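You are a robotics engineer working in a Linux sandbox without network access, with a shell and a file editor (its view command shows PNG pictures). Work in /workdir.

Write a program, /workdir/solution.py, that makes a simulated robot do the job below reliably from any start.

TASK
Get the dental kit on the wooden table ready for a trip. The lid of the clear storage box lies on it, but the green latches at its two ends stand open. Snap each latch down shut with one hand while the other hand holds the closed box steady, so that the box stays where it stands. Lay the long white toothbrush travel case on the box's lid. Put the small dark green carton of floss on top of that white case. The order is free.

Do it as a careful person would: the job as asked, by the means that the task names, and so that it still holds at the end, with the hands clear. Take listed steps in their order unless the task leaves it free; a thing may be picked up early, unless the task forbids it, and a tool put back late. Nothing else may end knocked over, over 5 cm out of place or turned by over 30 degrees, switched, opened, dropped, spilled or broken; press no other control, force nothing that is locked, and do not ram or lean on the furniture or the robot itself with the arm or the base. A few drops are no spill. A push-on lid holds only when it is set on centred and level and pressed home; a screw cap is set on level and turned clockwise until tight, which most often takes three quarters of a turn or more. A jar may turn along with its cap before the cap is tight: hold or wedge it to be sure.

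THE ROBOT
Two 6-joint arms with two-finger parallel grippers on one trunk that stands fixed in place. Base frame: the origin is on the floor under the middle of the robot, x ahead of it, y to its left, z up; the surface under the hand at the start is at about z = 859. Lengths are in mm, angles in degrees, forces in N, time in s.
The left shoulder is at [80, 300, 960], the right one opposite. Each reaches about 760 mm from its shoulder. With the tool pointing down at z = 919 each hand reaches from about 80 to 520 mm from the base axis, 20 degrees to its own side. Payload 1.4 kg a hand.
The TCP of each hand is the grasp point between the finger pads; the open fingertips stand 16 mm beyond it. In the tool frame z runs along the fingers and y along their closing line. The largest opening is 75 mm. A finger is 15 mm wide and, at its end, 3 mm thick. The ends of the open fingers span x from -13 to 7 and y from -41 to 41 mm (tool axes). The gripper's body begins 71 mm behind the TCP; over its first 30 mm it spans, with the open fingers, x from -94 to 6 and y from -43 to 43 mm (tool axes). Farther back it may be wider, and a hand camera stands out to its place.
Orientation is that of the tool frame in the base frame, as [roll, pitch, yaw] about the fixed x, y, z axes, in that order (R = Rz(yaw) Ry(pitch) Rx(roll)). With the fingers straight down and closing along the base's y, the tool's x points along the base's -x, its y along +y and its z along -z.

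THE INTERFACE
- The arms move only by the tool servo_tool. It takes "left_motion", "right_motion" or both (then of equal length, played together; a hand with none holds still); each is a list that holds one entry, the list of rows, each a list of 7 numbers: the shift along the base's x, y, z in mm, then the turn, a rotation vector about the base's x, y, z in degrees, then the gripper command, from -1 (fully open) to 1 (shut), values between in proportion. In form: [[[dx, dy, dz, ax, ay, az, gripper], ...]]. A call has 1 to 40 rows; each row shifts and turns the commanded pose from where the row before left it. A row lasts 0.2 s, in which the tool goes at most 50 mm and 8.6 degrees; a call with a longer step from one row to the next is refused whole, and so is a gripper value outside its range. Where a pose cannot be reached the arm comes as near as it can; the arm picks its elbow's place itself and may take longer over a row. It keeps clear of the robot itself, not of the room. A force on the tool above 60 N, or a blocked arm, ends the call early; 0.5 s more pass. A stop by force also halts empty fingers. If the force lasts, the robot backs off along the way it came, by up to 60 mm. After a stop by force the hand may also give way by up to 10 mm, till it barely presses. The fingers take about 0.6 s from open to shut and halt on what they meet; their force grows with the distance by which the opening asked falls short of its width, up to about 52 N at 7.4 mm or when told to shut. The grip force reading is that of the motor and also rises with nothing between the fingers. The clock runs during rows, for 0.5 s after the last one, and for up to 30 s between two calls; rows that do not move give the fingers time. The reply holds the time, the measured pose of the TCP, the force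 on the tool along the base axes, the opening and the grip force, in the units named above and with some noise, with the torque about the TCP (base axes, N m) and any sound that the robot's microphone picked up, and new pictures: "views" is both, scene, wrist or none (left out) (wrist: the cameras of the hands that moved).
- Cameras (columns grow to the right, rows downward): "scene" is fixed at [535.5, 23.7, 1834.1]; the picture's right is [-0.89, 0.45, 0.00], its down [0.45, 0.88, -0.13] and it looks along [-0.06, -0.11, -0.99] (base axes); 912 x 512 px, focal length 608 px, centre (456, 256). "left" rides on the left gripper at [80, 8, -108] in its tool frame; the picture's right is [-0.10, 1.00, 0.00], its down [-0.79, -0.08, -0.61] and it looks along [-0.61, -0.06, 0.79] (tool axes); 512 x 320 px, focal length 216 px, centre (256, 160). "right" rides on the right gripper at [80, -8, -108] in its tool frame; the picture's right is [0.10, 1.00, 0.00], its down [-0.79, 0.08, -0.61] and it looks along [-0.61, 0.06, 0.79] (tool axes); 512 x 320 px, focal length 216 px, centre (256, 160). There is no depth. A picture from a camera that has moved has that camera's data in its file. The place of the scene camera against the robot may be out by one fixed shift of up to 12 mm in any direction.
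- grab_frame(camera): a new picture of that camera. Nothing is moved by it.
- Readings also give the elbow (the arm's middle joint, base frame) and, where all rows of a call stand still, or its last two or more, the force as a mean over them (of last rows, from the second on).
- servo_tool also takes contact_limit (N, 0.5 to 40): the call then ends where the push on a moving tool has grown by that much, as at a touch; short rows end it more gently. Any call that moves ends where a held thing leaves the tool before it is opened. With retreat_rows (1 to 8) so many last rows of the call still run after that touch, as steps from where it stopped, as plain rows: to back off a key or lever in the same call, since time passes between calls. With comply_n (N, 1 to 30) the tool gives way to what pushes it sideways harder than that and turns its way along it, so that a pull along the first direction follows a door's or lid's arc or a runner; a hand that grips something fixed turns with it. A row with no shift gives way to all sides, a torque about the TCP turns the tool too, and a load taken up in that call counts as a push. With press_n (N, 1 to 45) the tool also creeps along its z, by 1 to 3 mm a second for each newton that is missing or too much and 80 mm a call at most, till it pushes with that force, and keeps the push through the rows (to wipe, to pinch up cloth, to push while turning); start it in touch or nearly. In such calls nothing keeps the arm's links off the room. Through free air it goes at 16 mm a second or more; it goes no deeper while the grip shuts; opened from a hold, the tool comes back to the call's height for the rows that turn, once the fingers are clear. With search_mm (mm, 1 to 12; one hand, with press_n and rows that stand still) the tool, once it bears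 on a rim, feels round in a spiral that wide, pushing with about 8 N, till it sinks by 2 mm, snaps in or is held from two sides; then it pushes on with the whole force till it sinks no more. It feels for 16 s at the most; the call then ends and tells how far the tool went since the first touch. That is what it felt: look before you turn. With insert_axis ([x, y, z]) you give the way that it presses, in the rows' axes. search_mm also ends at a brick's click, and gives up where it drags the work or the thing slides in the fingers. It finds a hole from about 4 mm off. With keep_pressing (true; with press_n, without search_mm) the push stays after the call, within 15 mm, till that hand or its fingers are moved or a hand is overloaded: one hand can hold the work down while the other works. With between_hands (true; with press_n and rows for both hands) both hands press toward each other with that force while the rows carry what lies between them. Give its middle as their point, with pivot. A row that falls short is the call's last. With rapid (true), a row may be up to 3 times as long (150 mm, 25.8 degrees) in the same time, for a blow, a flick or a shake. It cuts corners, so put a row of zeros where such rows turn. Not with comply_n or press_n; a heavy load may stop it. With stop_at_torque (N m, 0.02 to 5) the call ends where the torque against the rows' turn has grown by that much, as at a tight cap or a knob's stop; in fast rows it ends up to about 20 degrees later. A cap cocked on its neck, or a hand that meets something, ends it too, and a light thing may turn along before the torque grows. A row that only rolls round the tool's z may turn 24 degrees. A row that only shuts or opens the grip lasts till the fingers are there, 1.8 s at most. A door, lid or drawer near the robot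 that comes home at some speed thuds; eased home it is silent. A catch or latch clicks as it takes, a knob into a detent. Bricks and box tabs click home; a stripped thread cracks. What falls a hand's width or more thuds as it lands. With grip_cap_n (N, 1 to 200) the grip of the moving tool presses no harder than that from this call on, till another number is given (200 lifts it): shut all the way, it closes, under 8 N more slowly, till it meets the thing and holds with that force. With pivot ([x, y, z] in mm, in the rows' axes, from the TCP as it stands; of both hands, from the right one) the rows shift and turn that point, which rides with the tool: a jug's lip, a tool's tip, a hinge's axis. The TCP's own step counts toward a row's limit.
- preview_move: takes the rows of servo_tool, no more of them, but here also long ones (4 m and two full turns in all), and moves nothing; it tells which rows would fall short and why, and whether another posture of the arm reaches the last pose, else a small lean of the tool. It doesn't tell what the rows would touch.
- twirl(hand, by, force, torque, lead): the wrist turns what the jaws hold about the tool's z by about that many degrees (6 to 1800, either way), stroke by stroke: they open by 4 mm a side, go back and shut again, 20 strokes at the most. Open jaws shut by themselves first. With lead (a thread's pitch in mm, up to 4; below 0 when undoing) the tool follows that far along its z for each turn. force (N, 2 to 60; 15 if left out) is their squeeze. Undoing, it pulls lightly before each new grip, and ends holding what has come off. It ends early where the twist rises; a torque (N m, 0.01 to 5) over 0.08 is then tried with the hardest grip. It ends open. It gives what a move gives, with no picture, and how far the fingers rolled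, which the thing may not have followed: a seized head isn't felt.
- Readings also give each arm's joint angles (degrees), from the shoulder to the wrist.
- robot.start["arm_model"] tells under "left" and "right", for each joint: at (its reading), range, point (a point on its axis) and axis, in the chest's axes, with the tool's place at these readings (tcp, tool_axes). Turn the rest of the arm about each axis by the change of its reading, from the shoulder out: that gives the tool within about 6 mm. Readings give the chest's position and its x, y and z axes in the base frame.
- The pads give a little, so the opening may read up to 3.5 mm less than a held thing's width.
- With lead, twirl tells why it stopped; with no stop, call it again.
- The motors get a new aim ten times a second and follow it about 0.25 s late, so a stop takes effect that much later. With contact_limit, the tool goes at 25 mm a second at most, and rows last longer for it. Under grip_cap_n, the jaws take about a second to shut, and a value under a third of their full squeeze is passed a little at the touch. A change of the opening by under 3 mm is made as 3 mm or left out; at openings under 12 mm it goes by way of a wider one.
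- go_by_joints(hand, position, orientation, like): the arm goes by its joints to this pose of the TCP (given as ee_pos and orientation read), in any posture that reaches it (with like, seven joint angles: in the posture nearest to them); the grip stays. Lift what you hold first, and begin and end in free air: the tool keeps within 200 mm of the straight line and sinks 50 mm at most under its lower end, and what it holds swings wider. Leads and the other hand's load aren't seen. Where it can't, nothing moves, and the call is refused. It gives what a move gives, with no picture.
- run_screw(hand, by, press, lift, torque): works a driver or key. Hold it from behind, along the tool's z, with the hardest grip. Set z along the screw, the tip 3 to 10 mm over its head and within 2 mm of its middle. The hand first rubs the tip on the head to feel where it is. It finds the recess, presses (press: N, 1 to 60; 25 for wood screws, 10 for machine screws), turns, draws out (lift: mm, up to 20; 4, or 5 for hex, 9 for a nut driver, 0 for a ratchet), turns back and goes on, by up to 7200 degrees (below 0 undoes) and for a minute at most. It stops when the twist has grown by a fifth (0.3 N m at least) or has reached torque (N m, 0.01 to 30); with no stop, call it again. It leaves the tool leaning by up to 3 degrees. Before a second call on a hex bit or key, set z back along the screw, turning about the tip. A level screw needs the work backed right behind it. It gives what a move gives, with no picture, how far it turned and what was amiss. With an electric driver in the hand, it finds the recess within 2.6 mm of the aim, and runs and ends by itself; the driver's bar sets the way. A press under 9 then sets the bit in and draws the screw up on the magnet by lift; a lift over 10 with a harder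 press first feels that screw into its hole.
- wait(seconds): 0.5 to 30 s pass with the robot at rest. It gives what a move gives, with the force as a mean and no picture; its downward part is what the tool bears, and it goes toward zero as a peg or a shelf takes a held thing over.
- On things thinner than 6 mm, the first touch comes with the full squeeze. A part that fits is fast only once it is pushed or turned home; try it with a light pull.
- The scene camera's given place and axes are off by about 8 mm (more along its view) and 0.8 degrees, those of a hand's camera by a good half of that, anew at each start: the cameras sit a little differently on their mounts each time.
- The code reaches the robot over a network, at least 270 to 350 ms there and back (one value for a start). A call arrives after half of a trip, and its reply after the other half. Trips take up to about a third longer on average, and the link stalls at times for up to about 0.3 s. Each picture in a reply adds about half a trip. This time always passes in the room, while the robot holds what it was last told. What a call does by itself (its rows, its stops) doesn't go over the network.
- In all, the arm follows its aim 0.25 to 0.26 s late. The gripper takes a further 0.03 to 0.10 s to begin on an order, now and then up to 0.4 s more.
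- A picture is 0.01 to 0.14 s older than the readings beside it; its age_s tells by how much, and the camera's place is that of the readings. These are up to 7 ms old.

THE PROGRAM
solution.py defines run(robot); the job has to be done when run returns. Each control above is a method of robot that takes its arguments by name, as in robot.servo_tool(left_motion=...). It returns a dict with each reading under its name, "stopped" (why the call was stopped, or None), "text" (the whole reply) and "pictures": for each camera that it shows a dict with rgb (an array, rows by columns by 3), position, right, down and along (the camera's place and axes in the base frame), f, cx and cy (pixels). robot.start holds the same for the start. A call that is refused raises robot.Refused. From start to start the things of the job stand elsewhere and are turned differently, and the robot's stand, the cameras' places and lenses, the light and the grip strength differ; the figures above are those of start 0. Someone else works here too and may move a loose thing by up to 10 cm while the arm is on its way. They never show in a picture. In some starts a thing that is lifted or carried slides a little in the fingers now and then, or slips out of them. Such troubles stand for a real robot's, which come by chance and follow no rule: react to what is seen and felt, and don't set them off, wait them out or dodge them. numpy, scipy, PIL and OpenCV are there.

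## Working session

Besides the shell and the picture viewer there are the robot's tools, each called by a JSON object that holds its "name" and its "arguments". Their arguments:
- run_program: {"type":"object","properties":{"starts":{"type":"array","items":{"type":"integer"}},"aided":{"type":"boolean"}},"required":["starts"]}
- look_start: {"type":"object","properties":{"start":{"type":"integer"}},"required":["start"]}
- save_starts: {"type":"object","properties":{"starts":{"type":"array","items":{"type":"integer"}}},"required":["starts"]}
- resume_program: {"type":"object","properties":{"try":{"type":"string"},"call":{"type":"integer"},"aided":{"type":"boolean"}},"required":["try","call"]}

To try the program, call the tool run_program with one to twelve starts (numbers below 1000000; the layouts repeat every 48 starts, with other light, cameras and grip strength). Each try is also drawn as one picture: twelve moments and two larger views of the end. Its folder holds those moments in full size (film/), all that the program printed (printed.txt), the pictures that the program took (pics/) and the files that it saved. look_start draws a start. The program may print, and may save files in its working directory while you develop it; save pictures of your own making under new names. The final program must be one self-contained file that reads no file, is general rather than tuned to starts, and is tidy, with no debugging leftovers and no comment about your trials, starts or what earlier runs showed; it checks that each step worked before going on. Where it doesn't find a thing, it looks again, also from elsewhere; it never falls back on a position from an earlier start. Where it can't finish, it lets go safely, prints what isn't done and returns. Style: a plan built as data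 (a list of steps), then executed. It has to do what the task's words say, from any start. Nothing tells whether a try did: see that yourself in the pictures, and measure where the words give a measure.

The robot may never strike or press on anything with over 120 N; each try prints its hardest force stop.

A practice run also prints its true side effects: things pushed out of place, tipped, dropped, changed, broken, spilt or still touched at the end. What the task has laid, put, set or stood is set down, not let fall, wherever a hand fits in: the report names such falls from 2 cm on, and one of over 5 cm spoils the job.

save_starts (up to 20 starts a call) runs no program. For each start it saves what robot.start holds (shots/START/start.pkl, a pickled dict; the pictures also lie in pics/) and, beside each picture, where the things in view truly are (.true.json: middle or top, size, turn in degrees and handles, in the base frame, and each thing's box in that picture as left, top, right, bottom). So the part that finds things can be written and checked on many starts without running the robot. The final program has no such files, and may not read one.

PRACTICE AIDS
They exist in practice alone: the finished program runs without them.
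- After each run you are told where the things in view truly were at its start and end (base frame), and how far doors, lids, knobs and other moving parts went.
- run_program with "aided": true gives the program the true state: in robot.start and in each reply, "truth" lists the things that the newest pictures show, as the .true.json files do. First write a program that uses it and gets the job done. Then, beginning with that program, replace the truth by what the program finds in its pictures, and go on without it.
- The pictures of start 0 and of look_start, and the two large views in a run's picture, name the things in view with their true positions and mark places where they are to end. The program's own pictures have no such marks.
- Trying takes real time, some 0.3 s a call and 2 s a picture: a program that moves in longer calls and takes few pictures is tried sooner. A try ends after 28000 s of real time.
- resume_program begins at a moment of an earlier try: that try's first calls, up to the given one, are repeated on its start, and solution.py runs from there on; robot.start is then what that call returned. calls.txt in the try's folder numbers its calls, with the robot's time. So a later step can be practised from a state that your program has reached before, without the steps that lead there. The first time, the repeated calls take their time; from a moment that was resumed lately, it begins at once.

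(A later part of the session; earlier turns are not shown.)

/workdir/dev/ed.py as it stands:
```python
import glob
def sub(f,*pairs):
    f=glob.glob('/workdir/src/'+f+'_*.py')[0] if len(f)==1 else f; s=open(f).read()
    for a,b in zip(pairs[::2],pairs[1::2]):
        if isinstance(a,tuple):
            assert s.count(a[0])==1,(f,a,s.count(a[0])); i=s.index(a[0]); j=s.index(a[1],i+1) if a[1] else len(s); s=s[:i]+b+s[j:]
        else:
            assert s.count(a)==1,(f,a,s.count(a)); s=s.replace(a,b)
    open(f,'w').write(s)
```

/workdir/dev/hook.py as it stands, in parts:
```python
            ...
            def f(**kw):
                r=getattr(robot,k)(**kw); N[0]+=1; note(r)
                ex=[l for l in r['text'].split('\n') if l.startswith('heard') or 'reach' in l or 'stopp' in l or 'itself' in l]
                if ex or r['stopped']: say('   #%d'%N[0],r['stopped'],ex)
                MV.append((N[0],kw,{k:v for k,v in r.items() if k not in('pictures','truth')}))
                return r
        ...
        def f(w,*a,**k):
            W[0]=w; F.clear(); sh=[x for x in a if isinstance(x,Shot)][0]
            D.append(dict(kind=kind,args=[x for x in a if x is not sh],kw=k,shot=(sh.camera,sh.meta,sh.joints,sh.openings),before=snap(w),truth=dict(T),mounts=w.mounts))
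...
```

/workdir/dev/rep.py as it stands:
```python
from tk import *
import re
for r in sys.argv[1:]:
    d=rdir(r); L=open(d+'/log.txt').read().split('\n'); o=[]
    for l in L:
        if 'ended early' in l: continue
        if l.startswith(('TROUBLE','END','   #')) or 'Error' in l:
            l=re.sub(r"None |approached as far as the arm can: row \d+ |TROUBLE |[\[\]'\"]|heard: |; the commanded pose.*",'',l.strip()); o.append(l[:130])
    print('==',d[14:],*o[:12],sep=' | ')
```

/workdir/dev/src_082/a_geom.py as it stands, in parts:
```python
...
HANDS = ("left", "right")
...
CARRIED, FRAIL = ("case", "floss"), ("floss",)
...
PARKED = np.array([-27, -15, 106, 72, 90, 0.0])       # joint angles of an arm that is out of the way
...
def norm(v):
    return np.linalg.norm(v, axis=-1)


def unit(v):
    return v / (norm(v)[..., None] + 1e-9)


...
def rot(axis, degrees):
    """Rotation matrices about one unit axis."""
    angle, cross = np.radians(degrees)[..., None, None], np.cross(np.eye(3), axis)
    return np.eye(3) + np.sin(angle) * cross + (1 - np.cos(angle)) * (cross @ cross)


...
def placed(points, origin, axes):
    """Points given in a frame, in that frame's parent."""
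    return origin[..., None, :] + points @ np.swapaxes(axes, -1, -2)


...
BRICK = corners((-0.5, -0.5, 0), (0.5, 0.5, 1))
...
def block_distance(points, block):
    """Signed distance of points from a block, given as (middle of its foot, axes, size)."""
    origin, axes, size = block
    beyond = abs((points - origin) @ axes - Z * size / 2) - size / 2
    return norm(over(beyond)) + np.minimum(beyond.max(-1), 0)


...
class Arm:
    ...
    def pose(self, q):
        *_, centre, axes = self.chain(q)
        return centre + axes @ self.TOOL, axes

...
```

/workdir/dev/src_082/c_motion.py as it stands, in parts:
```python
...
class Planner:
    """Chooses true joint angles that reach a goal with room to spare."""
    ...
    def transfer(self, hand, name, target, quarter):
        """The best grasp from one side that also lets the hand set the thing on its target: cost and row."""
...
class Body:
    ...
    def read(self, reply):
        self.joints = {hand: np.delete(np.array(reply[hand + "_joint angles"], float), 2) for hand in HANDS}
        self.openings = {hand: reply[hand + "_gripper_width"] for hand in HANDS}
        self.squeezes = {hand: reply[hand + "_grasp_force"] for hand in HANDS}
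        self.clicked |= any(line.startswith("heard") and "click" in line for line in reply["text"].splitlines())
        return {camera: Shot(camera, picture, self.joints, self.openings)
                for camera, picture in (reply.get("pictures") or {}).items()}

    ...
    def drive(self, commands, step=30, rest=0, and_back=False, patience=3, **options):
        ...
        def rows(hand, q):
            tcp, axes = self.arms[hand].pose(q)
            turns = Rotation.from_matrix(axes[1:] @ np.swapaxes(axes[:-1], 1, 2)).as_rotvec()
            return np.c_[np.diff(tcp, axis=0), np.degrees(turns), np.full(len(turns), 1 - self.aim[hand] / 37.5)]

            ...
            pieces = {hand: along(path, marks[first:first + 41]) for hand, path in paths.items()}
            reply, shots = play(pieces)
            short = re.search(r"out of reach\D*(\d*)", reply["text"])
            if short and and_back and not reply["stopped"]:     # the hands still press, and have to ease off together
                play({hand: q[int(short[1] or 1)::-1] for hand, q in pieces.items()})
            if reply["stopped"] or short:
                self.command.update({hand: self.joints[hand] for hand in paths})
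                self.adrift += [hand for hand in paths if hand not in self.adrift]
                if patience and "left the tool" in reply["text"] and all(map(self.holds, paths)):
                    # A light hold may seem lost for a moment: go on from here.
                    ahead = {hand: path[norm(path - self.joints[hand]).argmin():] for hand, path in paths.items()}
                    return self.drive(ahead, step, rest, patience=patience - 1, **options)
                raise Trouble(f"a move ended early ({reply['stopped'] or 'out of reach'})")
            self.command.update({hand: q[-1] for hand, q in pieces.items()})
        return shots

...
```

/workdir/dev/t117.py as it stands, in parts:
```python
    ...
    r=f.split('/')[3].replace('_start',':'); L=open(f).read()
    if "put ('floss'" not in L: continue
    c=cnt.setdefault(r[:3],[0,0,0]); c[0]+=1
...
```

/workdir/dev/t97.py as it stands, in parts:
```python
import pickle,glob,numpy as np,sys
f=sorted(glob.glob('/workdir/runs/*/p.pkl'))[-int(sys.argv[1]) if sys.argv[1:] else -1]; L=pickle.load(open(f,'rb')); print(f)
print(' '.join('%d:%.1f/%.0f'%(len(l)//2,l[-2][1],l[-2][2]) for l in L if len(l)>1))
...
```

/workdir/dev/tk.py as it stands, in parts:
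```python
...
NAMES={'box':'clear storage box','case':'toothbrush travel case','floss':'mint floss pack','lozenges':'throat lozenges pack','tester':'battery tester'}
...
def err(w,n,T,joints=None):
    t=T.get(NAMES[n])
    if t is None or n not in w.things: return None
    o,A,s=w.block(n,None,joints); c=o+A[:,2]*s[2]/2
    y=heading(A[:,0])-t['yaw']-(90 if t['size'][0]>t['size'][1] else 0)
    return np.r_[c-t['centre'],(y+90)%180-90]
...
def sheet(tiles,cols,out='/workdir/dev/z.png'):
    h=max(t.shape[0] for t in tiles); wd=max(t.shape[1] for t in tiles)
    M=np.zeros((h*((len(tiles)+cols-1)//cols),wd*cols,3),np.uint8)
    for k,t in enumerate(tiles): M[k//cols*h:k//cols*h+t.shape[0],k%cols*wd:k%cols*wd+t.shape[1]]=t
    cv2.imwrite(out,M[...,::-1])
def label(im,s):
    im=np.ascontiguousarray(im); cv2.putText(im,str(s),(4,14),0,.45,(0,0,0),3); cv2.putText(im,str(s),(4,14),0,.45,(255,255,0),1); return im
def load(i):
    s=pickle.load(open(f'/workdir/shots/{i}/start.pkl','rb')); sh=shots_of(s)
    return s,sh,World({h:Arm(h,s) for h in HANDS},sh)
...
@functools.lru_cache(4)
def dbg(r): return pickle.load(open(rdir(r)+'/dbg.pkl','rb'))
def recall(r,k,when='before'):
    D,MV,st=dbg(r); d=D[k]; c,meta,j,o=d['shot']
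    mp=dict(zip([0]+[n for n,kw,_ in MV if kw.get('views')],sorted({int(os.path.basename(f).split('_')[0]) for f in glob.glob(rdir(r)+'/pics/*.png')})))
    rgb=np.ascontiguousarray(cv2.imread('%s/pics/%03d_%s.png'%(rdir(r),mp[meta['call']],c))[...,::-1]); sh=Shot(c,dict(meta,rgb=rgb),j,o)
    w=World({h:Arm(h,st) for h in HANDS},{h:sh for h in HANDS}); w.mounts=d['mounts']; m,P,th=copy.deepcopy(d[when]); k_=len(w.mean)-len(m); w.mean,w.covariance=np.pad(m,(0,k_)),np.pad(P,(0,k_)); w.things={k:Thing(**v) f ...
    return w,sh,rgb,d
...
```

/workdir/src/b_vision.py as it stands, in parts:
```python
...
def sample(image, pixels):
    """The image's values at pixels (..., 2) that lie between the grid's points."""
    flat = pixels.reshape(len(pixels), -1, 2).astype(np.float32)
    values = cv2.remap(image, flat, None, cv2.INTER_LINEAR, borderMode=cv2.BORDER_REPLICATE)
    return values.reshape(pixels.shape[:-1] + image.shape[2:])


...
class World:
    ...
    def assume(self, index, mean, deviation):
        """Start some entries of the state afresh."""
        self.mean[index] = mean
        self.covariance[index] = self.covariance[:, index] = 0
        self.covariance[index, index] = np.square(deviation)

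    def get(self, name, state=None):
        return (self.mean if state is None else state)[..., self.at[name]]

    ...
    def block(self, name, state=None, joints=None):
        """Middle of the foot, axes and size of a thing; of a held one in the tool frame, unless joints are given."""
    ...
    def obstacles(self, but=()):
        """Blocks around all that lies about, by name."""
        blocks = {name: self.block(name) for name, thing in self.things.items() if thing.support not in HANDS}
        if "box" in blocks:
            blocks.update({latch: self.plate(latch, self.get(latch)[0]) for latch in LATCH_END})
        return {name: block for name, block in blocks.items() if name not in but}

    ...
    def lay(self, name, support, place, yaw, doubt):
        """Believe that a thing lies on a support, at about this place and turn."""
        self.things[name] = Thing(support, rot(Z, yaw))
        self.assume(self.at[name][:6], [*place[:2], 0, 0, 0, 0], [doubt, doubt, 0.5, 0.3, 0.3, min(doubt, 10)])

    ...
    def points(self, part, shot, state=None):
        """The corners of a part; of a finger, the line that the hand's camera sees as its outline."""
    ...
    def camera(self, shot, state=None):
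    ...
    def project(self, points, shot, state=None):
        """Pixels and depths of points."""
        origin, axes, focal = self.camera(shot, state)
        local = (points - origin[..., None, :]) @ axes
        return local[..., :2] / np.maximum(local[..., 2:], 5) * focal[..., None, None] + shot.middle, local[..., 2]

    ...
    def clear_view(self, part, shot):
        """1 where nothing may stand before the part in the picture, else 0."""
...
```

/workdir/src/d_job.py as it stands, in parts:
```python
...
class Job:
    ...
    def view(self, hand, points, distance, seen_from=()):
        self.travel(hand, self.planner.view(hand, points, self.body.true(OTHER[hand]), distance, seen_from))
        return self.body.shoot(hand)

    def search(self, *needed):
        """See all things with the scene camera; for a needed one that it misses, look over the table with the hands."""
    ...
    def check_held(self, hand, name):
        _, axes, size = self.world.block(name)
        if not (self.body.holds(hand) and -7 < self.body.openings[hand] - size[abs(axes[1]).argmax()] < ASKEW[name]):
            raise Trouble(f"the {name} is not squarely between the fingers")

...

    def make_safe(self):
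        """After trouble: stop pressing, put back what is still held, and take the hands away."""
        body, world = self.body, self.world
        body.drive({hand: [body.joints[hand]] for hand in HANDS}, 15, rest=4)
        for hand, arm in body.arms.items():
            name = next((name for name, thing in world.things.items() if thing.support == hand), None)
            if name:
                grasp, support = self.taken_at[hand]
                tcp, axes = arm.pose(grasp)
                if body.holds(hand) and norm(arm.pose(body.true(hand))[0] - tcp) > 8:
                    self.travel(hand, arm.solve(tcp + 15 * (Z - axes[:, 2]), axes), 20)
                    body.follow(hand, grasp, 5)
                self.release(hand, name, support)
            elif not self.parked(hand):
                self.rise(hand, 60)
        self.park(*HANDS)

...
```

```bash
cd /workdir/dev; python3 rep.py 084:146 084:174 084:194 084:1010 084:1011 084:1012 084:1014 | cut -c1-400; sed -n "/^put ('floss'/,\$p" ../runs/084_start1012/log.txt | cut -c1-150 | head -48; cat > tips.py <<'E'
from tk import *
n=0
for r in sorted(glob.glob('/workdir/runs/*')):
    if not os.path.exists(r+'/dbg.pkl') or not os.path.exists(r+'/log.txt'): continue
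    L=open(r+'/log.txt').read()
    if "put ('floss'" not in L: continue
    n+=1
    tail=L[L.index("put ('floss'"):]
    if 'left the tool' not in tail and 'not squarely' not in tail: continue
    try: D,MV,st=dbg(r)
    except Exception: continue
    seq=[]
    for d in D:
        t=d['truth'].get(NAMES['floss'])
        if t and (not seq or norm(np.array(t['centre'])-seq[-1][1]['centre'])>6): seq.append((d['shot'][1]['call'],t))
    if 'TROUBLE the floss is not sq' in tail or 'make_safe' in tail: print(r[14:],*[(c,np.round(t['centre']).astype(int).tolist()) for c,t in seq])
print(n, t)
E
python3 tips.py | cut -c1-260
```

```text
== | 084_start146 | #31 click | #54 click | END #122 cpu 50
== | 084_start174 | #34 click | #59 click | END #122 cpu 46
== | 084_start194 | #31 click | #54 click | END #120 cpu 49
== | 084_start1010 | #31 click | #54 click | #72 stopped in row 5 (right hand): the held thing left the tool | #89 stopped in row 4 (right hand): the held thing left the tool | END #150 cpu 56
== | 084_start1011 | #34 click | #57 click | #79 stopped in row 6 (right hand): the held thing left the tool | END #139 cpu 52
== | 084_start1012 | #31 click | #53 click | #103 stopped in row 5 (left hand): the held thing left the tool | END #139 cpu 62
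== | 084_start1014 | #34 click | #64 click | the floss is not seen where it was #102 | END #138 cpu 59
put ('floss', 'case') #83 cpu 31
   plan ('left', 'floss', 'case', 0) 67 [ -35.1   -4.    -5.8   -0.1    0.     5.4 -160.3]
   plan ('left', 'floss', 'case', 2) 61 [-34.8   3.2   4.5  -0.3   0.    5.6   1.8]
   plan ('left', 'floss', 'case', 3) 27 [-42.3   0.    0.   -0.1   0.    0.7 -36. ]
   fingers 47.6 47.7 0.0
   31 observe #87 left [['floss']] [-3.8 -2.8 -2.8] lo 98/73/1 ca!56/85/1 ca!56/85/1 ca!56/85/1 ca!56/85/1 ca!52/85/0 fl 100/63/3 fl 100/63/0 fl!55/55
   go left #90 err [-0.4 -0.3 -1.1] F [0.8 0.3 2. ]
   32 observe #91 left [['floss']] [1.1 0.4 0.2] lo!57/73/0 lo!57/73/0 lo!57/73/0 lo!57/73/0 lo!57/73/0 fl 100/67/1 fl 98/67/0 fl!39/57/1 fl!38/41/3 
   go left #94 err [-1.   0.5  1.1] F [ 3.  -2.1 -0.6]
   33 observe #95 left [['floss']] [-0.3 -0.1 -0.2] lo 86/74/1 fl 70/66/0 fl 70/66/0 fl 70/66/0 fl 70/66/0 fl 70/66/0 fl 68/66/0 fl!43/53/0 fl!57/38/0
   fingers 36.5 36.7 0.1
   fingers 29.0 28.6 0.0
   fingers 35.6 35.6 0.0
   fingers 27.9 28.4 3.5
   width 28.4 3.5 #99
   go left #100 err [-0.1  0.1  0.5] F [-0.1  0.3 -2. ]
   go left #101 err [-1.2  0.8 -0.2] F [ 1.6  1.4 -3.5]
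   width 28.4 3.3 #101
   34 observe #102 scene [['case']]  bo 92/70/0 lo 97/78/0 fl 95/71/0 ca 88/89/3 ca 96/89/3 
   #103 stopped in row 5 (left hand): the held thing left the tool; the commanded pose is now the measured one ['stopped in row 5 (left hand): the hel
TROUBLE a move ended early (stopped in row 5 (left hand): the held thing left the tool; the commanded pose is now the measured one) #103
make_safe () #103 cpu 44
release ('left', 'floss', 'table') #105 cpu 44
   fingers 49.7 49.7 0.1
   go left #107 err [-2.3  0.1  1.3] F [ 3.4 -1.1  1.6]
put ('floss', 'case') #108 cpu 44
search ('floss', 'case') #108 cpu 44
   35 observe #109 scene [{'tester', 'box', 'floss', 'lozenges', 'case'}]  bo 89/70/0 bo 90/70/0 lo 97/79/0 lo 97/79/0 fl!21/0/2 fl!46/54/7 ca 96/89/3
   36 find #109 scene ['tester']  False
   37 find #109 scene ['floss']  fl 95/64/1 True
   plan ('left', 'floss', 'case', 0) 70 [ -35.7   -4.4   -6.7    0.1    0.     7.7 -158.6]
   plan ('left', 'floss', 'case', 2) 60 [-35.8   2.9   4.2   0.    0.    3.3   2.2]
   plan ('left', 'floss', 'case', 3) 23 [-43.1   0.    0.   -0.1   0.    0.3 -36.2]
   38 observe #112 left [['floss']] [-0.2  0.2 -0.7] lo 91/74/1 ca!43/82/1 ca!43/82/1 ca!47/81/1 ca!43/82/1 ca!47/81/1 fl 98/64/0 fl 98/64/0 fl!45/49/
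   go left #113 err [ 0.9  0.2 -0.1] F [-2.4  0.5  0.5]
   39 observe #114 left [['floss']] [-0.1 -0.5 -0.1] lo!57/72/1 lo!57/72/1 lo!57/72/1 lo!57/72/1 lo!57/72/1 fl 86/69/1 fl 88/67/0 fl 62/61/1 fl 80/49/
   go left #117 err [1.5 0.9 2.3] F [ 4.5 -1.5  0.3]
   40 observe #118 left [['floss']] [0.7 0.  0.1] lo 84/74/1 fl 91/74/1 fl 98/70/1 fl!51/67/0 fl 79/56/1 
   fingers 27.4 27.7 0.1
   fingers 20.0 19.8 0.1
   fingers 26.8 26.6 0.1
   fingers 18.9 19.1 1.9
   fingers 26.1 26.2 0.1
   fingers 18.5 18.9 4.4
   width 18.9 4.4 #124
   go left #125 err [-0.9  0.3  0. ] F [ 3.2 -0.4  0.3]
   go left #126 err [-0.8  1.1  1.2] F [-0.3  0.6 -2.3]
   width 18.9 5.0 #126
039_start109 (0, [535, 159, 876]) (96, [522, 158, 876]) (107, [510, 158, 913]) (109, [495, -55, 1021]) (112, [491, -57, 1002]) (117, [494, -58, 991])
040_start123 (0, [415, 193, 860]) (87, [450, 150, 860]) (105, [441, 166, 860]) (117, [437, 175, 897]) (119, [495, -53, 1004]) (122, [493, -51, 986]) (127, [494, -53, 975])
055_start105 (0, [579, 294, 866]) (94, [575, 300, 899]) (101, [564, 241, 906])
056_start105 (0, [579, 294, 866]) (91, [575, 297, 904]) (98, [504, 39, 981]) (129, [495, 44, 1020]) (131, [502, 41, 1016]) (134, [502, 43, 991]) (139, [502, 39, 981])
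056_start126 (0, [507, 263, 874]) (128, [496, 265, 909]) (130, [479, 69, 1018]) (134, [484, 71, 995]) (139, [485, 72, 989])
059_start146 (0, [486, 274, 879]) (97, [263, 412, 1017]) (99, [354, 266, 1019]) (102, [260, 411, 1016]) (105, [549, 271, 1009]) (108, [263, 410, 1017]) (111, [299, 49, 1063]) (114, [260, 411, 1016]) (117, [375, 347, 1031]) (120, [261, 412, 1016]) (123, [353, 2
063_start158 (0, [409, 204, 878]) (124, [431, 109, 878]) (145, [432, 109, 919]) (147, [561, 29, 1015]) (151, [563, 29, 1002]) (156, [564, 29, 993])
063_start160 (0, [571, 303, 866]) (134, [576, 307, 866]) (193, [580, 312, 866])
069_start171 (0, [415, 193, 860]) (105, [421, 191, 860]) (123, [420, 194, 901]) (125, [483, -62, 1010]) (128, [482, -54, 990]) (133, [483, -56, 975])
071_start146 (0, [486, 274, 879]) (84, [543, 276, 879]) (111, [542, 279, 919]) (113, [537, 29, 1018]) (116, [535, 34, 1009]) (121, [538, 31, 994])
080_start252 (0, [390, 266, 877]) (100, [387, 267, 919]) (107, [395, 269, 877]) (124, [390, 269, 916]) (126, [424, 70, 1024]) (130, [423, 69, 998]) (135, [424, 68, 991])
080_start257 (0, [442, 282, 872]) (116, [440, 283, 914]) (123, [433, 232, 872]) (129, [503, 165, 872]) (146, [470, 209, 921]) (148, [467, 21, 1021]) (152, [466, 22, 998]) (157, [467, 21, 986])
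080_start259 (0, [486, 248, 871]) (103, [484, 249, 907]) (109, [538, 213, 875]) (127, [538, 241, 915]) (129, [570, 78, 1020]) (132, [569, 77, 1003]) (137, [570, 77, 989])
080_start263 (0, [555, 319, 874]) (108, [538, 320, 874]) (127, [538, 321, 912]) (129, [513, 90, 1023]) (131, [508, 91, 1000]) (136, [510, 90, 989])
084_start1012 (0, [405, 143, 875]) (102, [402, 144, 915]) (109, [419, 156, 880]) (127, [417, 161, 922]) (129, [547, 50, 1017]) (132, [539, 44, 1007]) (137, [541, 43, 995])
220 {'name': 'mint floss pack', 'centre': [541.0, 43.0, 995.0], 'size': [44.0, 29.0, 19.0], 'yaw': 11.0, 'tilt': 90, 'foot_top_z': [980.0, 1009.0]}
```

```bash
cd /workdir/dev; cat > slips.py <<'E'
from tk import *
import re,collections
C=collections.Counter()
for r in sorted(glob.glob('/workdir/runs/*')):
    if not os.path.exists(r+'/dbg.pkl') or not os.path.exists(r+'/log.txt'): continue
    L=open(r+'/log.txt').read()
    if "put ('floss'" not in L: continue
    C[r[14:17]]+=1
    if 'left the tool' not in L: continue
    try: D,MV,st=dbg(r)
    except Exception: continue
    for i,(n,kw,rep) in enumerate(MV):
        if 'left the tool' in rep['text']:
            h='left' if 'left_motion' in kw else 'right'; rows=np.array(kw[h+'_motion'][0]); k=int(re.search(r'row (\d+)',rep['text'])[1])
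            if norm(rows[:,:3]).sum()<1: continue
            p=MV[i-1][2]
            print(r[14:17],r[23:],'#%d'%n,h[0],'row %d/%d step %.0f'%(k,len(rows),norm(rows[k-1,:3])),'w',p[h+'_gripper_width'],rep[h+'_gripper_width'],'F',p[h+'_grasp_force'],rep[h+'_grasp_force'],'cmd %.0f'%((1-rows[0,6])*37.5),'z %.0f'%rep[h+'_ee_pos'][2],'moved',np.round(np.array(rep[h+'_ee_pos'])-p[h+'_ee_pos']))
print(dict(C))
E
python3 slips.py
```

```text
014 26 #93 l row 16/23 step 18 w 26.9 0.0 F 59.5 38.2 cmd 0 z 1061 moved [-194.  251.    7.]
021 67 #68 r row 4/15 step 20 w 49.2 31.8 F 14.6 0.0 cmd 0 z 979 moved [ 3. 55. 61.]
022 75 #127 r row 4/4 step 0 w 51.8 30.0 F 14.9 0.0 cmd 0 z 905 moved [-16.   2.  40.]
034 107 #76 r row 4/4 step 0 w 48.9 31.2 F 15.7 0.0 cmd 0 z 917 moved [-9. -1. 40.]
039 105 #66 r row 4/4 step 0 w 50.7 41.7 F 14.5 0.0 cmd 0 z 923 moved [-14.   6.  40.]
039 109 #90 l row 4/4 step 0 w 44.8 25.6 F 6.1 0.1 cmd 0 z 926 moved [-13.  -4.  39.]
039 113 #72 r row 6/17 step 22 w 49.8 33.0 F 10.3 0.0 cmd 0 z 1012 moved [57. 20. 78.]
040 123 #99 l row 4/4 step 0 w 45.0 29.1 F 7.3 0.2 cmd 0 z 909 moved [-2.  8. 35.]
055 105 #95 l row 7/17 step 21 w 47.7 46.2 F 7.1 0.1 cmd 46 z 974 moved [-18. -87.  59.]
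056 105 #92 l row 16/16 step 0 w 48.3 23.1 F 5.7 0.2 cmd 0 z 1023 moved [ -74. -260.  106.]
059 126 #74 r row 5/5 step 0 w 51.4 36.8 F 13.8 0.0 cmd 0 z 929 moved [ 2.  1. 39.]
059 131 #95 r row 5/5 step 0 w 51.4 18.9 F 14.2 0.2 cmd 0 z 912 moved [  2. -15.  33.]
059 149 #68 r row 4/4 step 0 w 50.0 28.3 F 10.7 0.0 cmd 0 z 935 moved [-1.  1. 36.]
063 158 #112 l row 4/4 step 0 w 28.9 27.2 F 8.5 0.0 cmd 27 z 939 moved [-0. -0. 26.]
069 160 #74 r row 6/17 step 21 w 50.1 20.5 F 14.8 0.0 cmd 0 z 987 moved [74.  4. 64.]
069 163 #74 r row 5/5 step 0 w 49.4 31.5 F 15.1 0.1 cmd 0 z 927 moved [ 4.  2. 36.]
079 242 #76 r row 9/16 step 21 w 57.0 34.0 F 12.3 0.0 cmd 0 z 1012 moved [-22.  95.  89.]
079 244 #73 r row 5/17 step 21 w 51.7 22.3 F 12.2 0.0 cmd 0 z 994 moved [ 6. 45. 76.]
079 248 #114 l row 4/4 step 0 w 27.5 27.5 F 4.0 2.7 cmd 27 z 982 moved [  3.  -2. -10.]
080 252 #101 l row 4/15 step 21 w 28.6 27.6 F 3.8 0.2 cmd 28 z 974 moved [15. -3. 44.]
080 256 #109 l row 7/7 step 0 w 42.3 42.2 F 2.9 1.9 cmd 42 z 998 moved [  2.  -2. -15.]
080 257 #117 l row 5/16 step 21 w 29.0 28.5 F 3.2 0.0 cmd 29 z 982 moved [ -3. -76.  57.]
080 263 #102 l row 4/4 step 0 w 28.3 27.4 F 3.4 0.0 cmd 28 z 928 moved [-18.  -6.  29.]
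081 269 #76 r row 7/15 step 22 w 50.4 23.8 F 15.6 0.2 cmd 0 z 999 moved [31. 98. 80.]
084 1010 #72 r row 5/5 step 0 w 53.0 35.3 F 15.4 0.1 cmd 0 z 943 moved [-13. -14.  39.]
084 1010 #89 r row 4/4 step 0 w 51.5 37.8 F 15.5 0.1 cmd 0 z 930 moved [-4. -1. 34.]
084 1011 #79 r row 6/18 step 21 w 51.7 24.8 F 14.9 0.0 cmd 0 z 976 moved [39. 80. 60.]
084 1012 #103 l row 5/11 step 22 w 28.4 27.7 F 3.3 0.1 cmd 28 z 983 moved [ 44. -34.  64.]
{'008': 1, '009': 3, '014': 4, '016': 6, '017': 5, '018': 8, '021': 12, '022': 12, '032': 4, '033': 5, '034': 12, '039': 12, '040': 12, '055': 6, '056': 8, '058': 8, '059': 10, '063': 12, '069': 12, '070': 12, '071': 4, '073': 3, '079': 12, '080': 12, '081': 12, '083': 1, '084': 12}
```

```bash
cd /workdir/dev; cat > tips.py <<'E'
from tk import *
for r in sorted(glob.glob('/workdir/runs/*')):
    if not os.path.exists(r+'/dbg.pkl') or not os.path.exists(r+'/log.txt'): continue
    if "put ('floss'" not in open(r+'/log.txt').read(): continue
    try: D,MV,st=dbg(r)
    except Exception: continue
    for n in CARRIED:
        seq=[]
        for k,d in enumerate(D):
            t=d['truth'].get(NAMES[n])
            if t and abs(t.get('tilt',0)-(seq[-1][2] if seq else 0))>35: seq.append((k,d['shot'][1]['call'],t.get('tilt',0),round(np.diff(t['foot_top_z'])[0]) if 'foot_top_z' in t else None))
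        if seq: print(r[14:],n,seq)
E
python3 tips.py; python3 - <<'E'
from tk import *
tiles=[]
for r,ks in (('084:1012',(30,31,32,37,38,39,40)),('080:259',range(28,42))):
    D=dbg(r)[0]
    for k in ks:
        if k>=len(D): continue
        w,sh,rgb,d=recall(r,k,'after')
        if w.things['floss'].support in HANDS or (d['kind']=='find' and d['args']!=['floss']): continue
        px,dep=w.project(w.points('floss',sh),sh); c=px.mean(0); s=max(np.ptp(px,axis=0).max()*0.9,30)
        M=np.array([[100/s,0,100-c[0]*100/s],[0,100/s,100-c[1]*100/s]])
        tiles.append(label(cv2.warpAffine(rgb,M,(200,200),flags=cv2.INTER_CUBIC),f'{r} {k} {sh.camera}'))
sheet(tiles,7)
E
```

```text
009_start9 case [(44, 150, 90, 50)]
022_start57 floss [(55, 218, 90, 30)]
059_start146 floss [(38, 111, 37, 47), (52, 133, 0, 19)]
080_start259 floss [(31, 109, 90, 28)]
084_start1012 floss [(35, 109, 90, 28)]
```

View /workdir/dev/z.png

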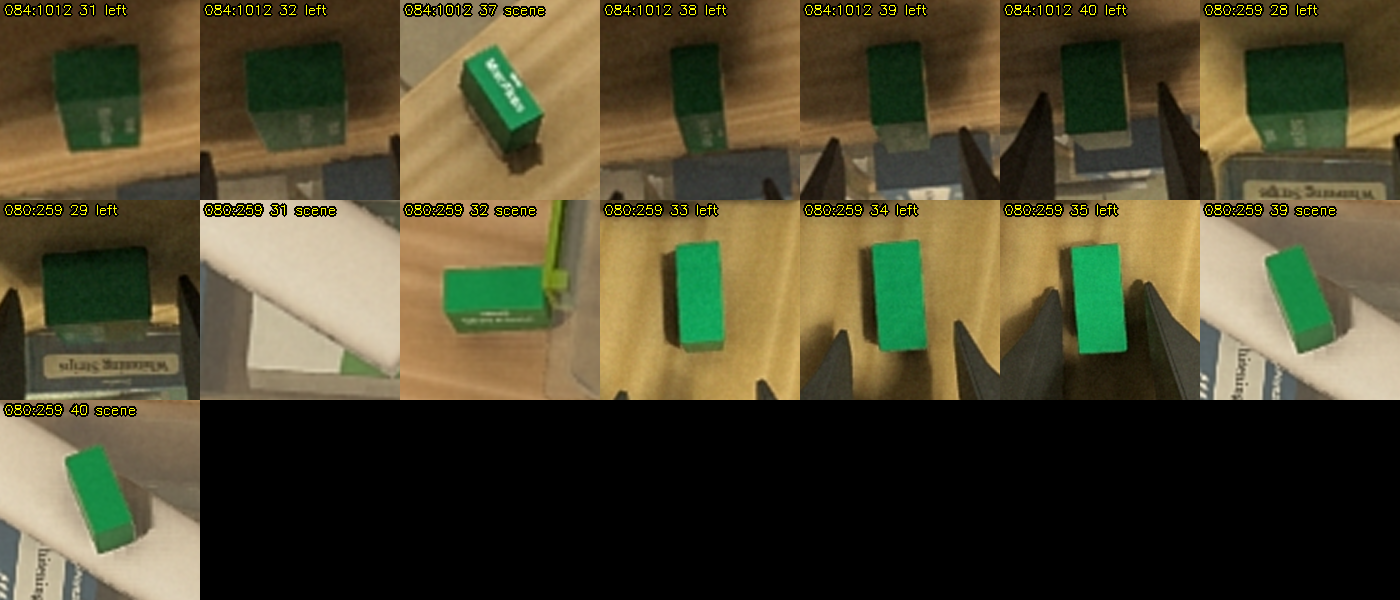

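```bash
cd /workdir/dev; cat > prints.py <<'E'
from tk import *
R=[]
G=np.array(list(product(np.linspace(-.35,.35,15),repeat=2)))
for r in sorted(sum([glob.glob('/workdir/runs/%s_*'%k) for k in sys.argv[1:]],[])):
    D,MV,st=dbg(r)
    for k,d in enumerate(D):
        if d['kind']=='observe' and d['args']==[['floss']] and d['shot'][0] in HANDS and d['before'][2]['floss']['support'] not in HANDS:
            w,sh,rgb,_=recall(r,k,'after'); e=err(w,'floss',d['truth'])
            if e is None or norm(e[:2])>14: continue
            o,A,s=w.block('floss'); eye=w.camera(sh)[0]; cl=w.clear_view('floss',sh)
            for ax,sg in((0,1),(0,-1),(1,1),(1,-1),(2,1)):
                P=placed((np.insert(G,ax,sg/2,1)+Z/2)*s,o,A); c=unit(eye-P.mean(0))@A[:,ax]*sg
                px=w.project(P,sh)[0][:,None]
                if c<.3 or sample(cl,px).mean()<.9: continue
                t=sample(sh.tones,px)[:,0]
                R.append((r[14:],k,ax,c,norm(eye-o),t))
pickle.dump(R,open('/tmp/pr.pkl','wb')); print(len(R))
E
python3 prints.py 079 080 081 084; cat > prints2.py <<'E'
from tk import *
R=pickle.load(open('/tmp/pr.pkl','rb'))
def f1(t): q=t[:,0]/(t[:,1]+.05); return np.percentile(q,95)-np.percentile(q,40)
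def f2(t): return (np.percentile(t[:,0],95)-np.percentile(t[:,0],40))/np.median(t[:,1])
def f3(t): return (np.percentile(t[:,0],95)-np.percentile(t[:,0],40))
np.set_printoptions(precision=2)
for f in(f1,f2,f3):
  for lo,hi in((.3,.5),(.5,1)):
    for ax in(2,1):
        v=[f(t) for r,k,a,c,dist,t in R if a==ax and lo<c<=hi and dist<260]; print(f.__name__,lo,ax,len(v),np.percentile(v,[0,3,10,50,90,97,100]))
T=[]
for ax,sg in((2,1),(1,-1)):
    for e in sorted([e for e in R if e[2]==ax and e[3]>.45],key=lambda e:sg*f1(e[5]))[:12]:
        T.append(label(cv2.resize((np.clip(e[5].reshape(15,15,3),0,1)*255).astype(np.uint8),(105,105),interpolation=0),'%.2f %d'%(f1(e[5]),e[4])))
sheet(T,12)
E
python3 prints2.py
```

```text
376
f1 0.3 2 50 [0.03 0.03 0.04 0.11 0.22 0.32 0.43]Traceback (most recent call last):
  File "/workdir/dev/prints2.py", line 10, in <module>
    v=[f(t) for r,k,a,c,dist,t in R if a==ax and lo<c<=hi and dist<260]; print(f.__name__,lo,ax,len(v),np.percentile(v,[0,3,10,50,90,97,100]))
                                                                                                       ~~~~~~~~~~~~~^^^^^^^^^^^^^^^^^^^^^^^^^
    return _quantile_unchecked(
        a, q, axis, out, overwrite_input, method, keepdims, weights)
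    return _ureduce(a,
                    func=_quantile_ureduce_func,
    ...<5 lines>...
                    overwrite_input=overwrite_input,
                    method=method)
    r = func(a, **kwargs)
    result = _quantile(arr,
                       quantiles=q,
    ...<2 lines>...
                       out=out,
                       weights=wgt)
    slices_having_nans = np.isnan(arr[-1, ...])
                                  ~~~^^^^^^^^^
IndexError: index -1 is out of bounds for axis 0 with size 0
```

View /workdir/dev/z.png

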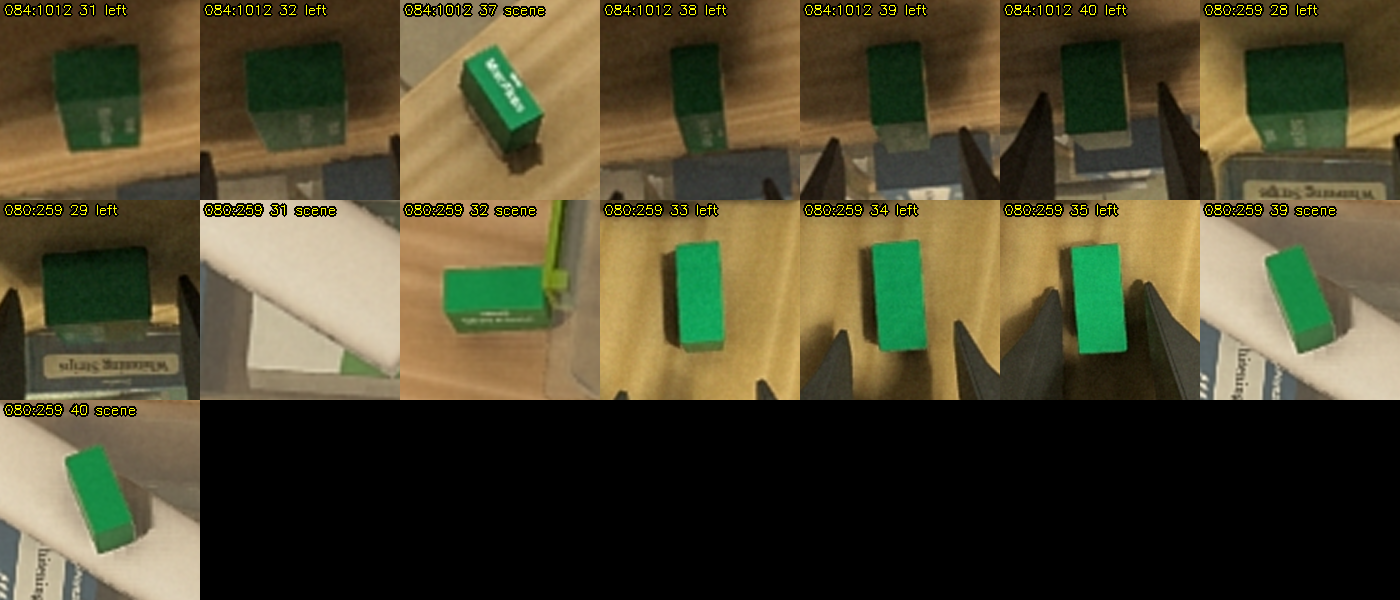

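```bash
cd /workdir/dev; sed -i 's/np.percentile(v,\[0,3/np.percentile(v or [9],[0,3/' prints2.py; python3 prints2.py
```

```text
f1 0.3 2 50 [0.03 0.03 0.04 0.11 0.22 0.32 0.43]
f1 0.3 1 0 [9. 9. 9. 9. 9. 9. 9.]
f1 0.5 2 48 [0.02 0.03 0.2  0.38 0.58 0.64 0.68]
f1 0.5 1 100 [0.01 0.01 0.02 0.03 0.05 0.06 0.08]
f2 0.3 2 50 [0.08 0.09 0.12 0.22 0.35 0.44 0.56]
f2 0.3 1 0 [9. 9. 9. 9. 9. 9. 9.]
f2 0.5 2 48 [0.02 0.03 0.35 0.55 0.73 0.79 0.83]
f2 0.5 1 100 [0.02 0.02 0.02 0.04 0.06 0.07 0.08]
f3 0.3 2 50 [0.05 0.05 0.07 0.13 0.24 0.35 0.46]
f3 0.3 1 0 [9. 9. 9. 9. 9. 9. 9.]
f3 0.5 2 48 [0.02 0.02 0.18 0.34 0.58 0.68 0.69]
f3 0.5 1 100 [0.01 0.01 0.01 0.02 0.03 0.03 0.03]
```

View /workdir/dev/z.png

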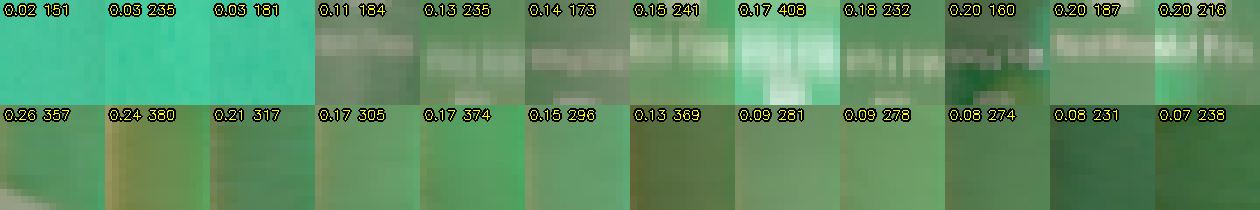

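```bash
cd /workdir/dev; rm -rf src_084; cp -r ../src src_084; python3 - <<'E'
from ed import sub
sub('a','CARRIED, FRAIL = ("case", "floss"), ("floss",)','CARRIED, CARTONS = ("case", "floss"), ("floss",)      # a carton is frail and has print on its top')
sub('b','''        self.arms, self.things, self.mounts = arms, {}, {}
''','''        self.arms, self.things, self.mounts = arms, {}, {}
        self.tops = dict.fromkeys(CARRIED, Z)       # where the face points that is to end on top
''',
'''    def tool(self, hand, joints, state=None):''','''    def upright(self, name):
        """The block of a thing that lies about, with its foot on the face that it is to be set down on."""
        origin, axes, size = self.block(name)
        side = round(self.tops[name] @ axes[:, 0])
        turned, shape = axes @ rot(Y, 90 * side), size[::-1] if side else size
        return origin + (size[2] * axes[:, 2] - shape[2] * turned[:, 2]) / 2, turned, shape

    def tool(self, hand, joints, state=None):''',
'''        (origin, axes, _), (tcp, tool) = self.block(name), self.tool(hand, joints)
''','''        (origin, axes, size), (tcp, tool) = self.upright(name), self.tool(hand, joints)
''',
'''        self.assume(self.at[name][:6], [*foot, 0, 0, 0], [2, 1, 2, 3, 3, 3])
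''','''        self.assume(self.at[name][:6], [*foot, 0, 0, 0], [2, 1, 2, 3, 3, 3])
        self.mean[self.at[name][6:]] = size
''',
'''    def observe(self, shot, loose=()):''','''    def shows_print(self, name, side, shot):
        """Whether white print is seen on one side (1 or -1 along its x) of a carton."""
        origin, axes, size = self.block(name)
        face = np.array(list(product([side / 2], np.linspace(-0.35, 0.35, 15), np.linspace(0.2, 0.8, 15))))
        pixels = self.project(placed(face * size, origin, axes), shot)[0][:, None]
        red, green, _ = sample(shot.tones, pixels).T
        facing = side * unit(self.camera(shot)[0] - origin) @ axes[:, 0] > 0.35
        return facing and np.ptp(np.percentile(red, (40, 95))) > 0.17 * np.median(green)

    def observe(self, shot, loose=()):''')
sub('c','def view(self, hand, points, other_q, distance, seen_from=()):','def view(self, hand, points, other_q, distance, seen_from=(), side=Z):',
'"""A pose from which the hand\'s camera has these points in view, away from earlier viewpoints."""','"""A pose from which the hand\'s camera sees these points from about this side, away from earlier viewpoints."""',
'40 * (1 - unit(sight)[:, 2])','40 * (1 - unit(sight) @ side)',
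'''        size = self.world.block(name)[2]
        tool = rot(Z, 90 * quarter''','''        size = self.world.upright(name)[2]
        tool = rot(Z, 90 * quarter''',
'''        origin, axes, _ = self.world.block(name)
        tool = (axes @''','''        origin, axes, _ = self.world.upright(name)
        tool = (axes @''',
'length = self.world.block(name)[2][quarter % 2]','length = self.world.upright(name)[2][quarter % 2]',
'if name in FRAIL else','if name in CARTONS else')
sub('d','if name in FRAIL and','if name in CARTONS and')
E
cat > feas.py <<'E'
from tk import *
from multiprocessing import Pool
def one(a):
    r,seed,sup=a; rng=np.random.default_rng(seed); D=dbg(r)[0]
    k=[k for k,d in enumerate(D) if d['args']==[['floss']] and d['before'][2]['case']['support']=='box'][0]
    w=recall(r,k)[0]; p=Planner(w); o=w.block('floss' if sup=='table' else 'case')[0]
    for _ in range(50):
        at=o+(rng.normal(size=3)*25 if sup=='table' else 0); at[2]=o[2]+10
        if sup!='table' or min(block_distance(at,b) for b in w.obstacles(['floss']).values())>22: break
    yaw=rng.uniform(-180,180); w.lay('floss',sup,at,yaw,2); w.mean[w.at['floss'][6:]]=(19.3,44,29)
    o,A,s=w.block('floss'); w.tops['floss']=A[:,0]
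    (c,row),h,q=min((((p.transfer(h,'floss','case',q)),h,q) for h,arm in w.arms.items() for q in range(4) if arm.side*o[1]<120),key=lambda x:x[0][0])
    hand=min(HANDS,key=lambda h:norm(o+150*A[:,0]-w.arms[h].base))
    qv=p.view(hand,placed(BRICK*s,o,A),PARKED,190,side=3*A[:,0]+Z); t,R=w.arms[hand].pose(qv); eye=t+R@w.mounts[hand][0]
    return sup,round(yaw),r,round(o[0]),round(c),h,q,round(row[0]),round(row[1]),'view %.0f %.2f'%(norm(eye-o),unit(eye-o)@A[:,0])
jobs=[('081:%d'%s,s*7+j+(sup=='case')*999,sup) for s in range(264,276) for j in range(2) for sup in('table','case')]
with Pool(8) as P:
    for x in sorted(P.map(one,jobs),key=lambda x:(x[0],abs(x[1]))): print(*x)
E
time OMP_NUM_THREADS=1 python3 feas.py
```

```text
case 4 081:275 479 6217 left 1 55 -20 view 211 0.57
case 6 081:272 549 24436 left 1 55 -20 view 215 0.43
case -9 081:267 487 4519 right 3 55 20 view 213 0.59
case -10 081:264 512 6295 right 3 55 20 view 211 0.58
case 10 081:265 585 27819 left 1 55 -20 view 212 0.24
case 12 081:264 512 4642 left 1 55 -20 view 209 0.33
case 29 081:266 544 1514 left 1 54 -20 view 210 0.76
case -31 081:274 549 662 right 1 -55 -20 view 212 0.76
case -40 081:265 585 723 right 1 -52 -20 view 213 0.79
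case -41 081:268 534 393 right 1 -55 -20 view 211 0.84
case 41 081:272 549 489 left 3 -55 20 view 211 0.82
case 47 081:271 492 417 left 3 -55 20 view 213 0.86
case 69 081:268 534 112 left 0 -38 -12 view 217 0.92
case -109 081:274 549 35 right 2 44 0 view 216 0.90
case 114 081:270 502 29 left 2 31 0 view 215 0.92
case 122 081:273 525 30 left 2 28 0 view 212 0.91
case 124 081:270 502 29 left 2 31 0 view 214 0.88
case -138 081:269 502 31 right 2 38 0 view 216 0.87
case 141 081:267 487 34 left 2 36 0 view 212 0.92
case 154 081:271 492 30 left 2 30 0 view 210 0.91
case -156 081:266 544 33 left 2 36 0 view 216 0.90
case 158 081:275 479 28 left 2 28 0 view 217 0.88
case 165 081:273 525 30 left 2 28 0 view 211 0.90
case -178 081:269 502 31 right 2 39 0 view 216 0.91
table -19 081:272 513 8173 left 2 55 -16 view 214 0.56
table 26 081:275 357 595 left 1 55 -20 view 250 0.72
table 32 081:275 391 528 left 1 54 -20 view 257 0.74
table 49 081:274 491 519 left 3 -55 20 view 219 0.79
table -50 081:273 416 1481 left 2 55 -20 view 234 0.63
table 66 081:266 634 234 left 3 -55 20 view 218 0.80
table -66 081:271 414 1222 left 2 55 -20 view 238 0.60
table -67 081:267 402 393 left 1 -55 -20 view 227 0.67
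table -72 081:270 493 4207 left 2 55 -20 view 243 0.59
table -73 081:274 485 967 left 2 55 -20 view 239 0.59
table 80 081:264 498 66 left 2 48 2 view 229 0.80
table -118 081:270 549 496 left 2 55 20 view 233 0.60
table 120 081:268 447 34 left 0 -51 0 view 221 0.88
table -120 081:269 408 34 left 0 -51 0 view 232 0.86
table -123 081:269 395 34 left 0 -51 0 view 224 0.88
table 125 081:273 378 33 left 2 43 0 view 217 0.84
table -126 081:266 651 64 left 2 53 -2 view 225 0.72
table -134 081:264 481 84 left 2 55 6 view 206 0.77
table 151 081:272 523 38 left 2 43 0 view 211 0.89
table -153 081:265 455 67 left 0 -52 -3 view 214 0.88
table -153 081:267 377 37 left 2 43 0 view 219 0.81
table 157 081:271 479 198 left 2 45 -12 view 237 0.84
table -165 081:268 446 36 left 2 43 0 view 224 0.87
table 174 081:265 512 36 right 2 42 0 view 225 0.88
real	7m52.741s
user	15m15.974s
sys	0m14.026s
```

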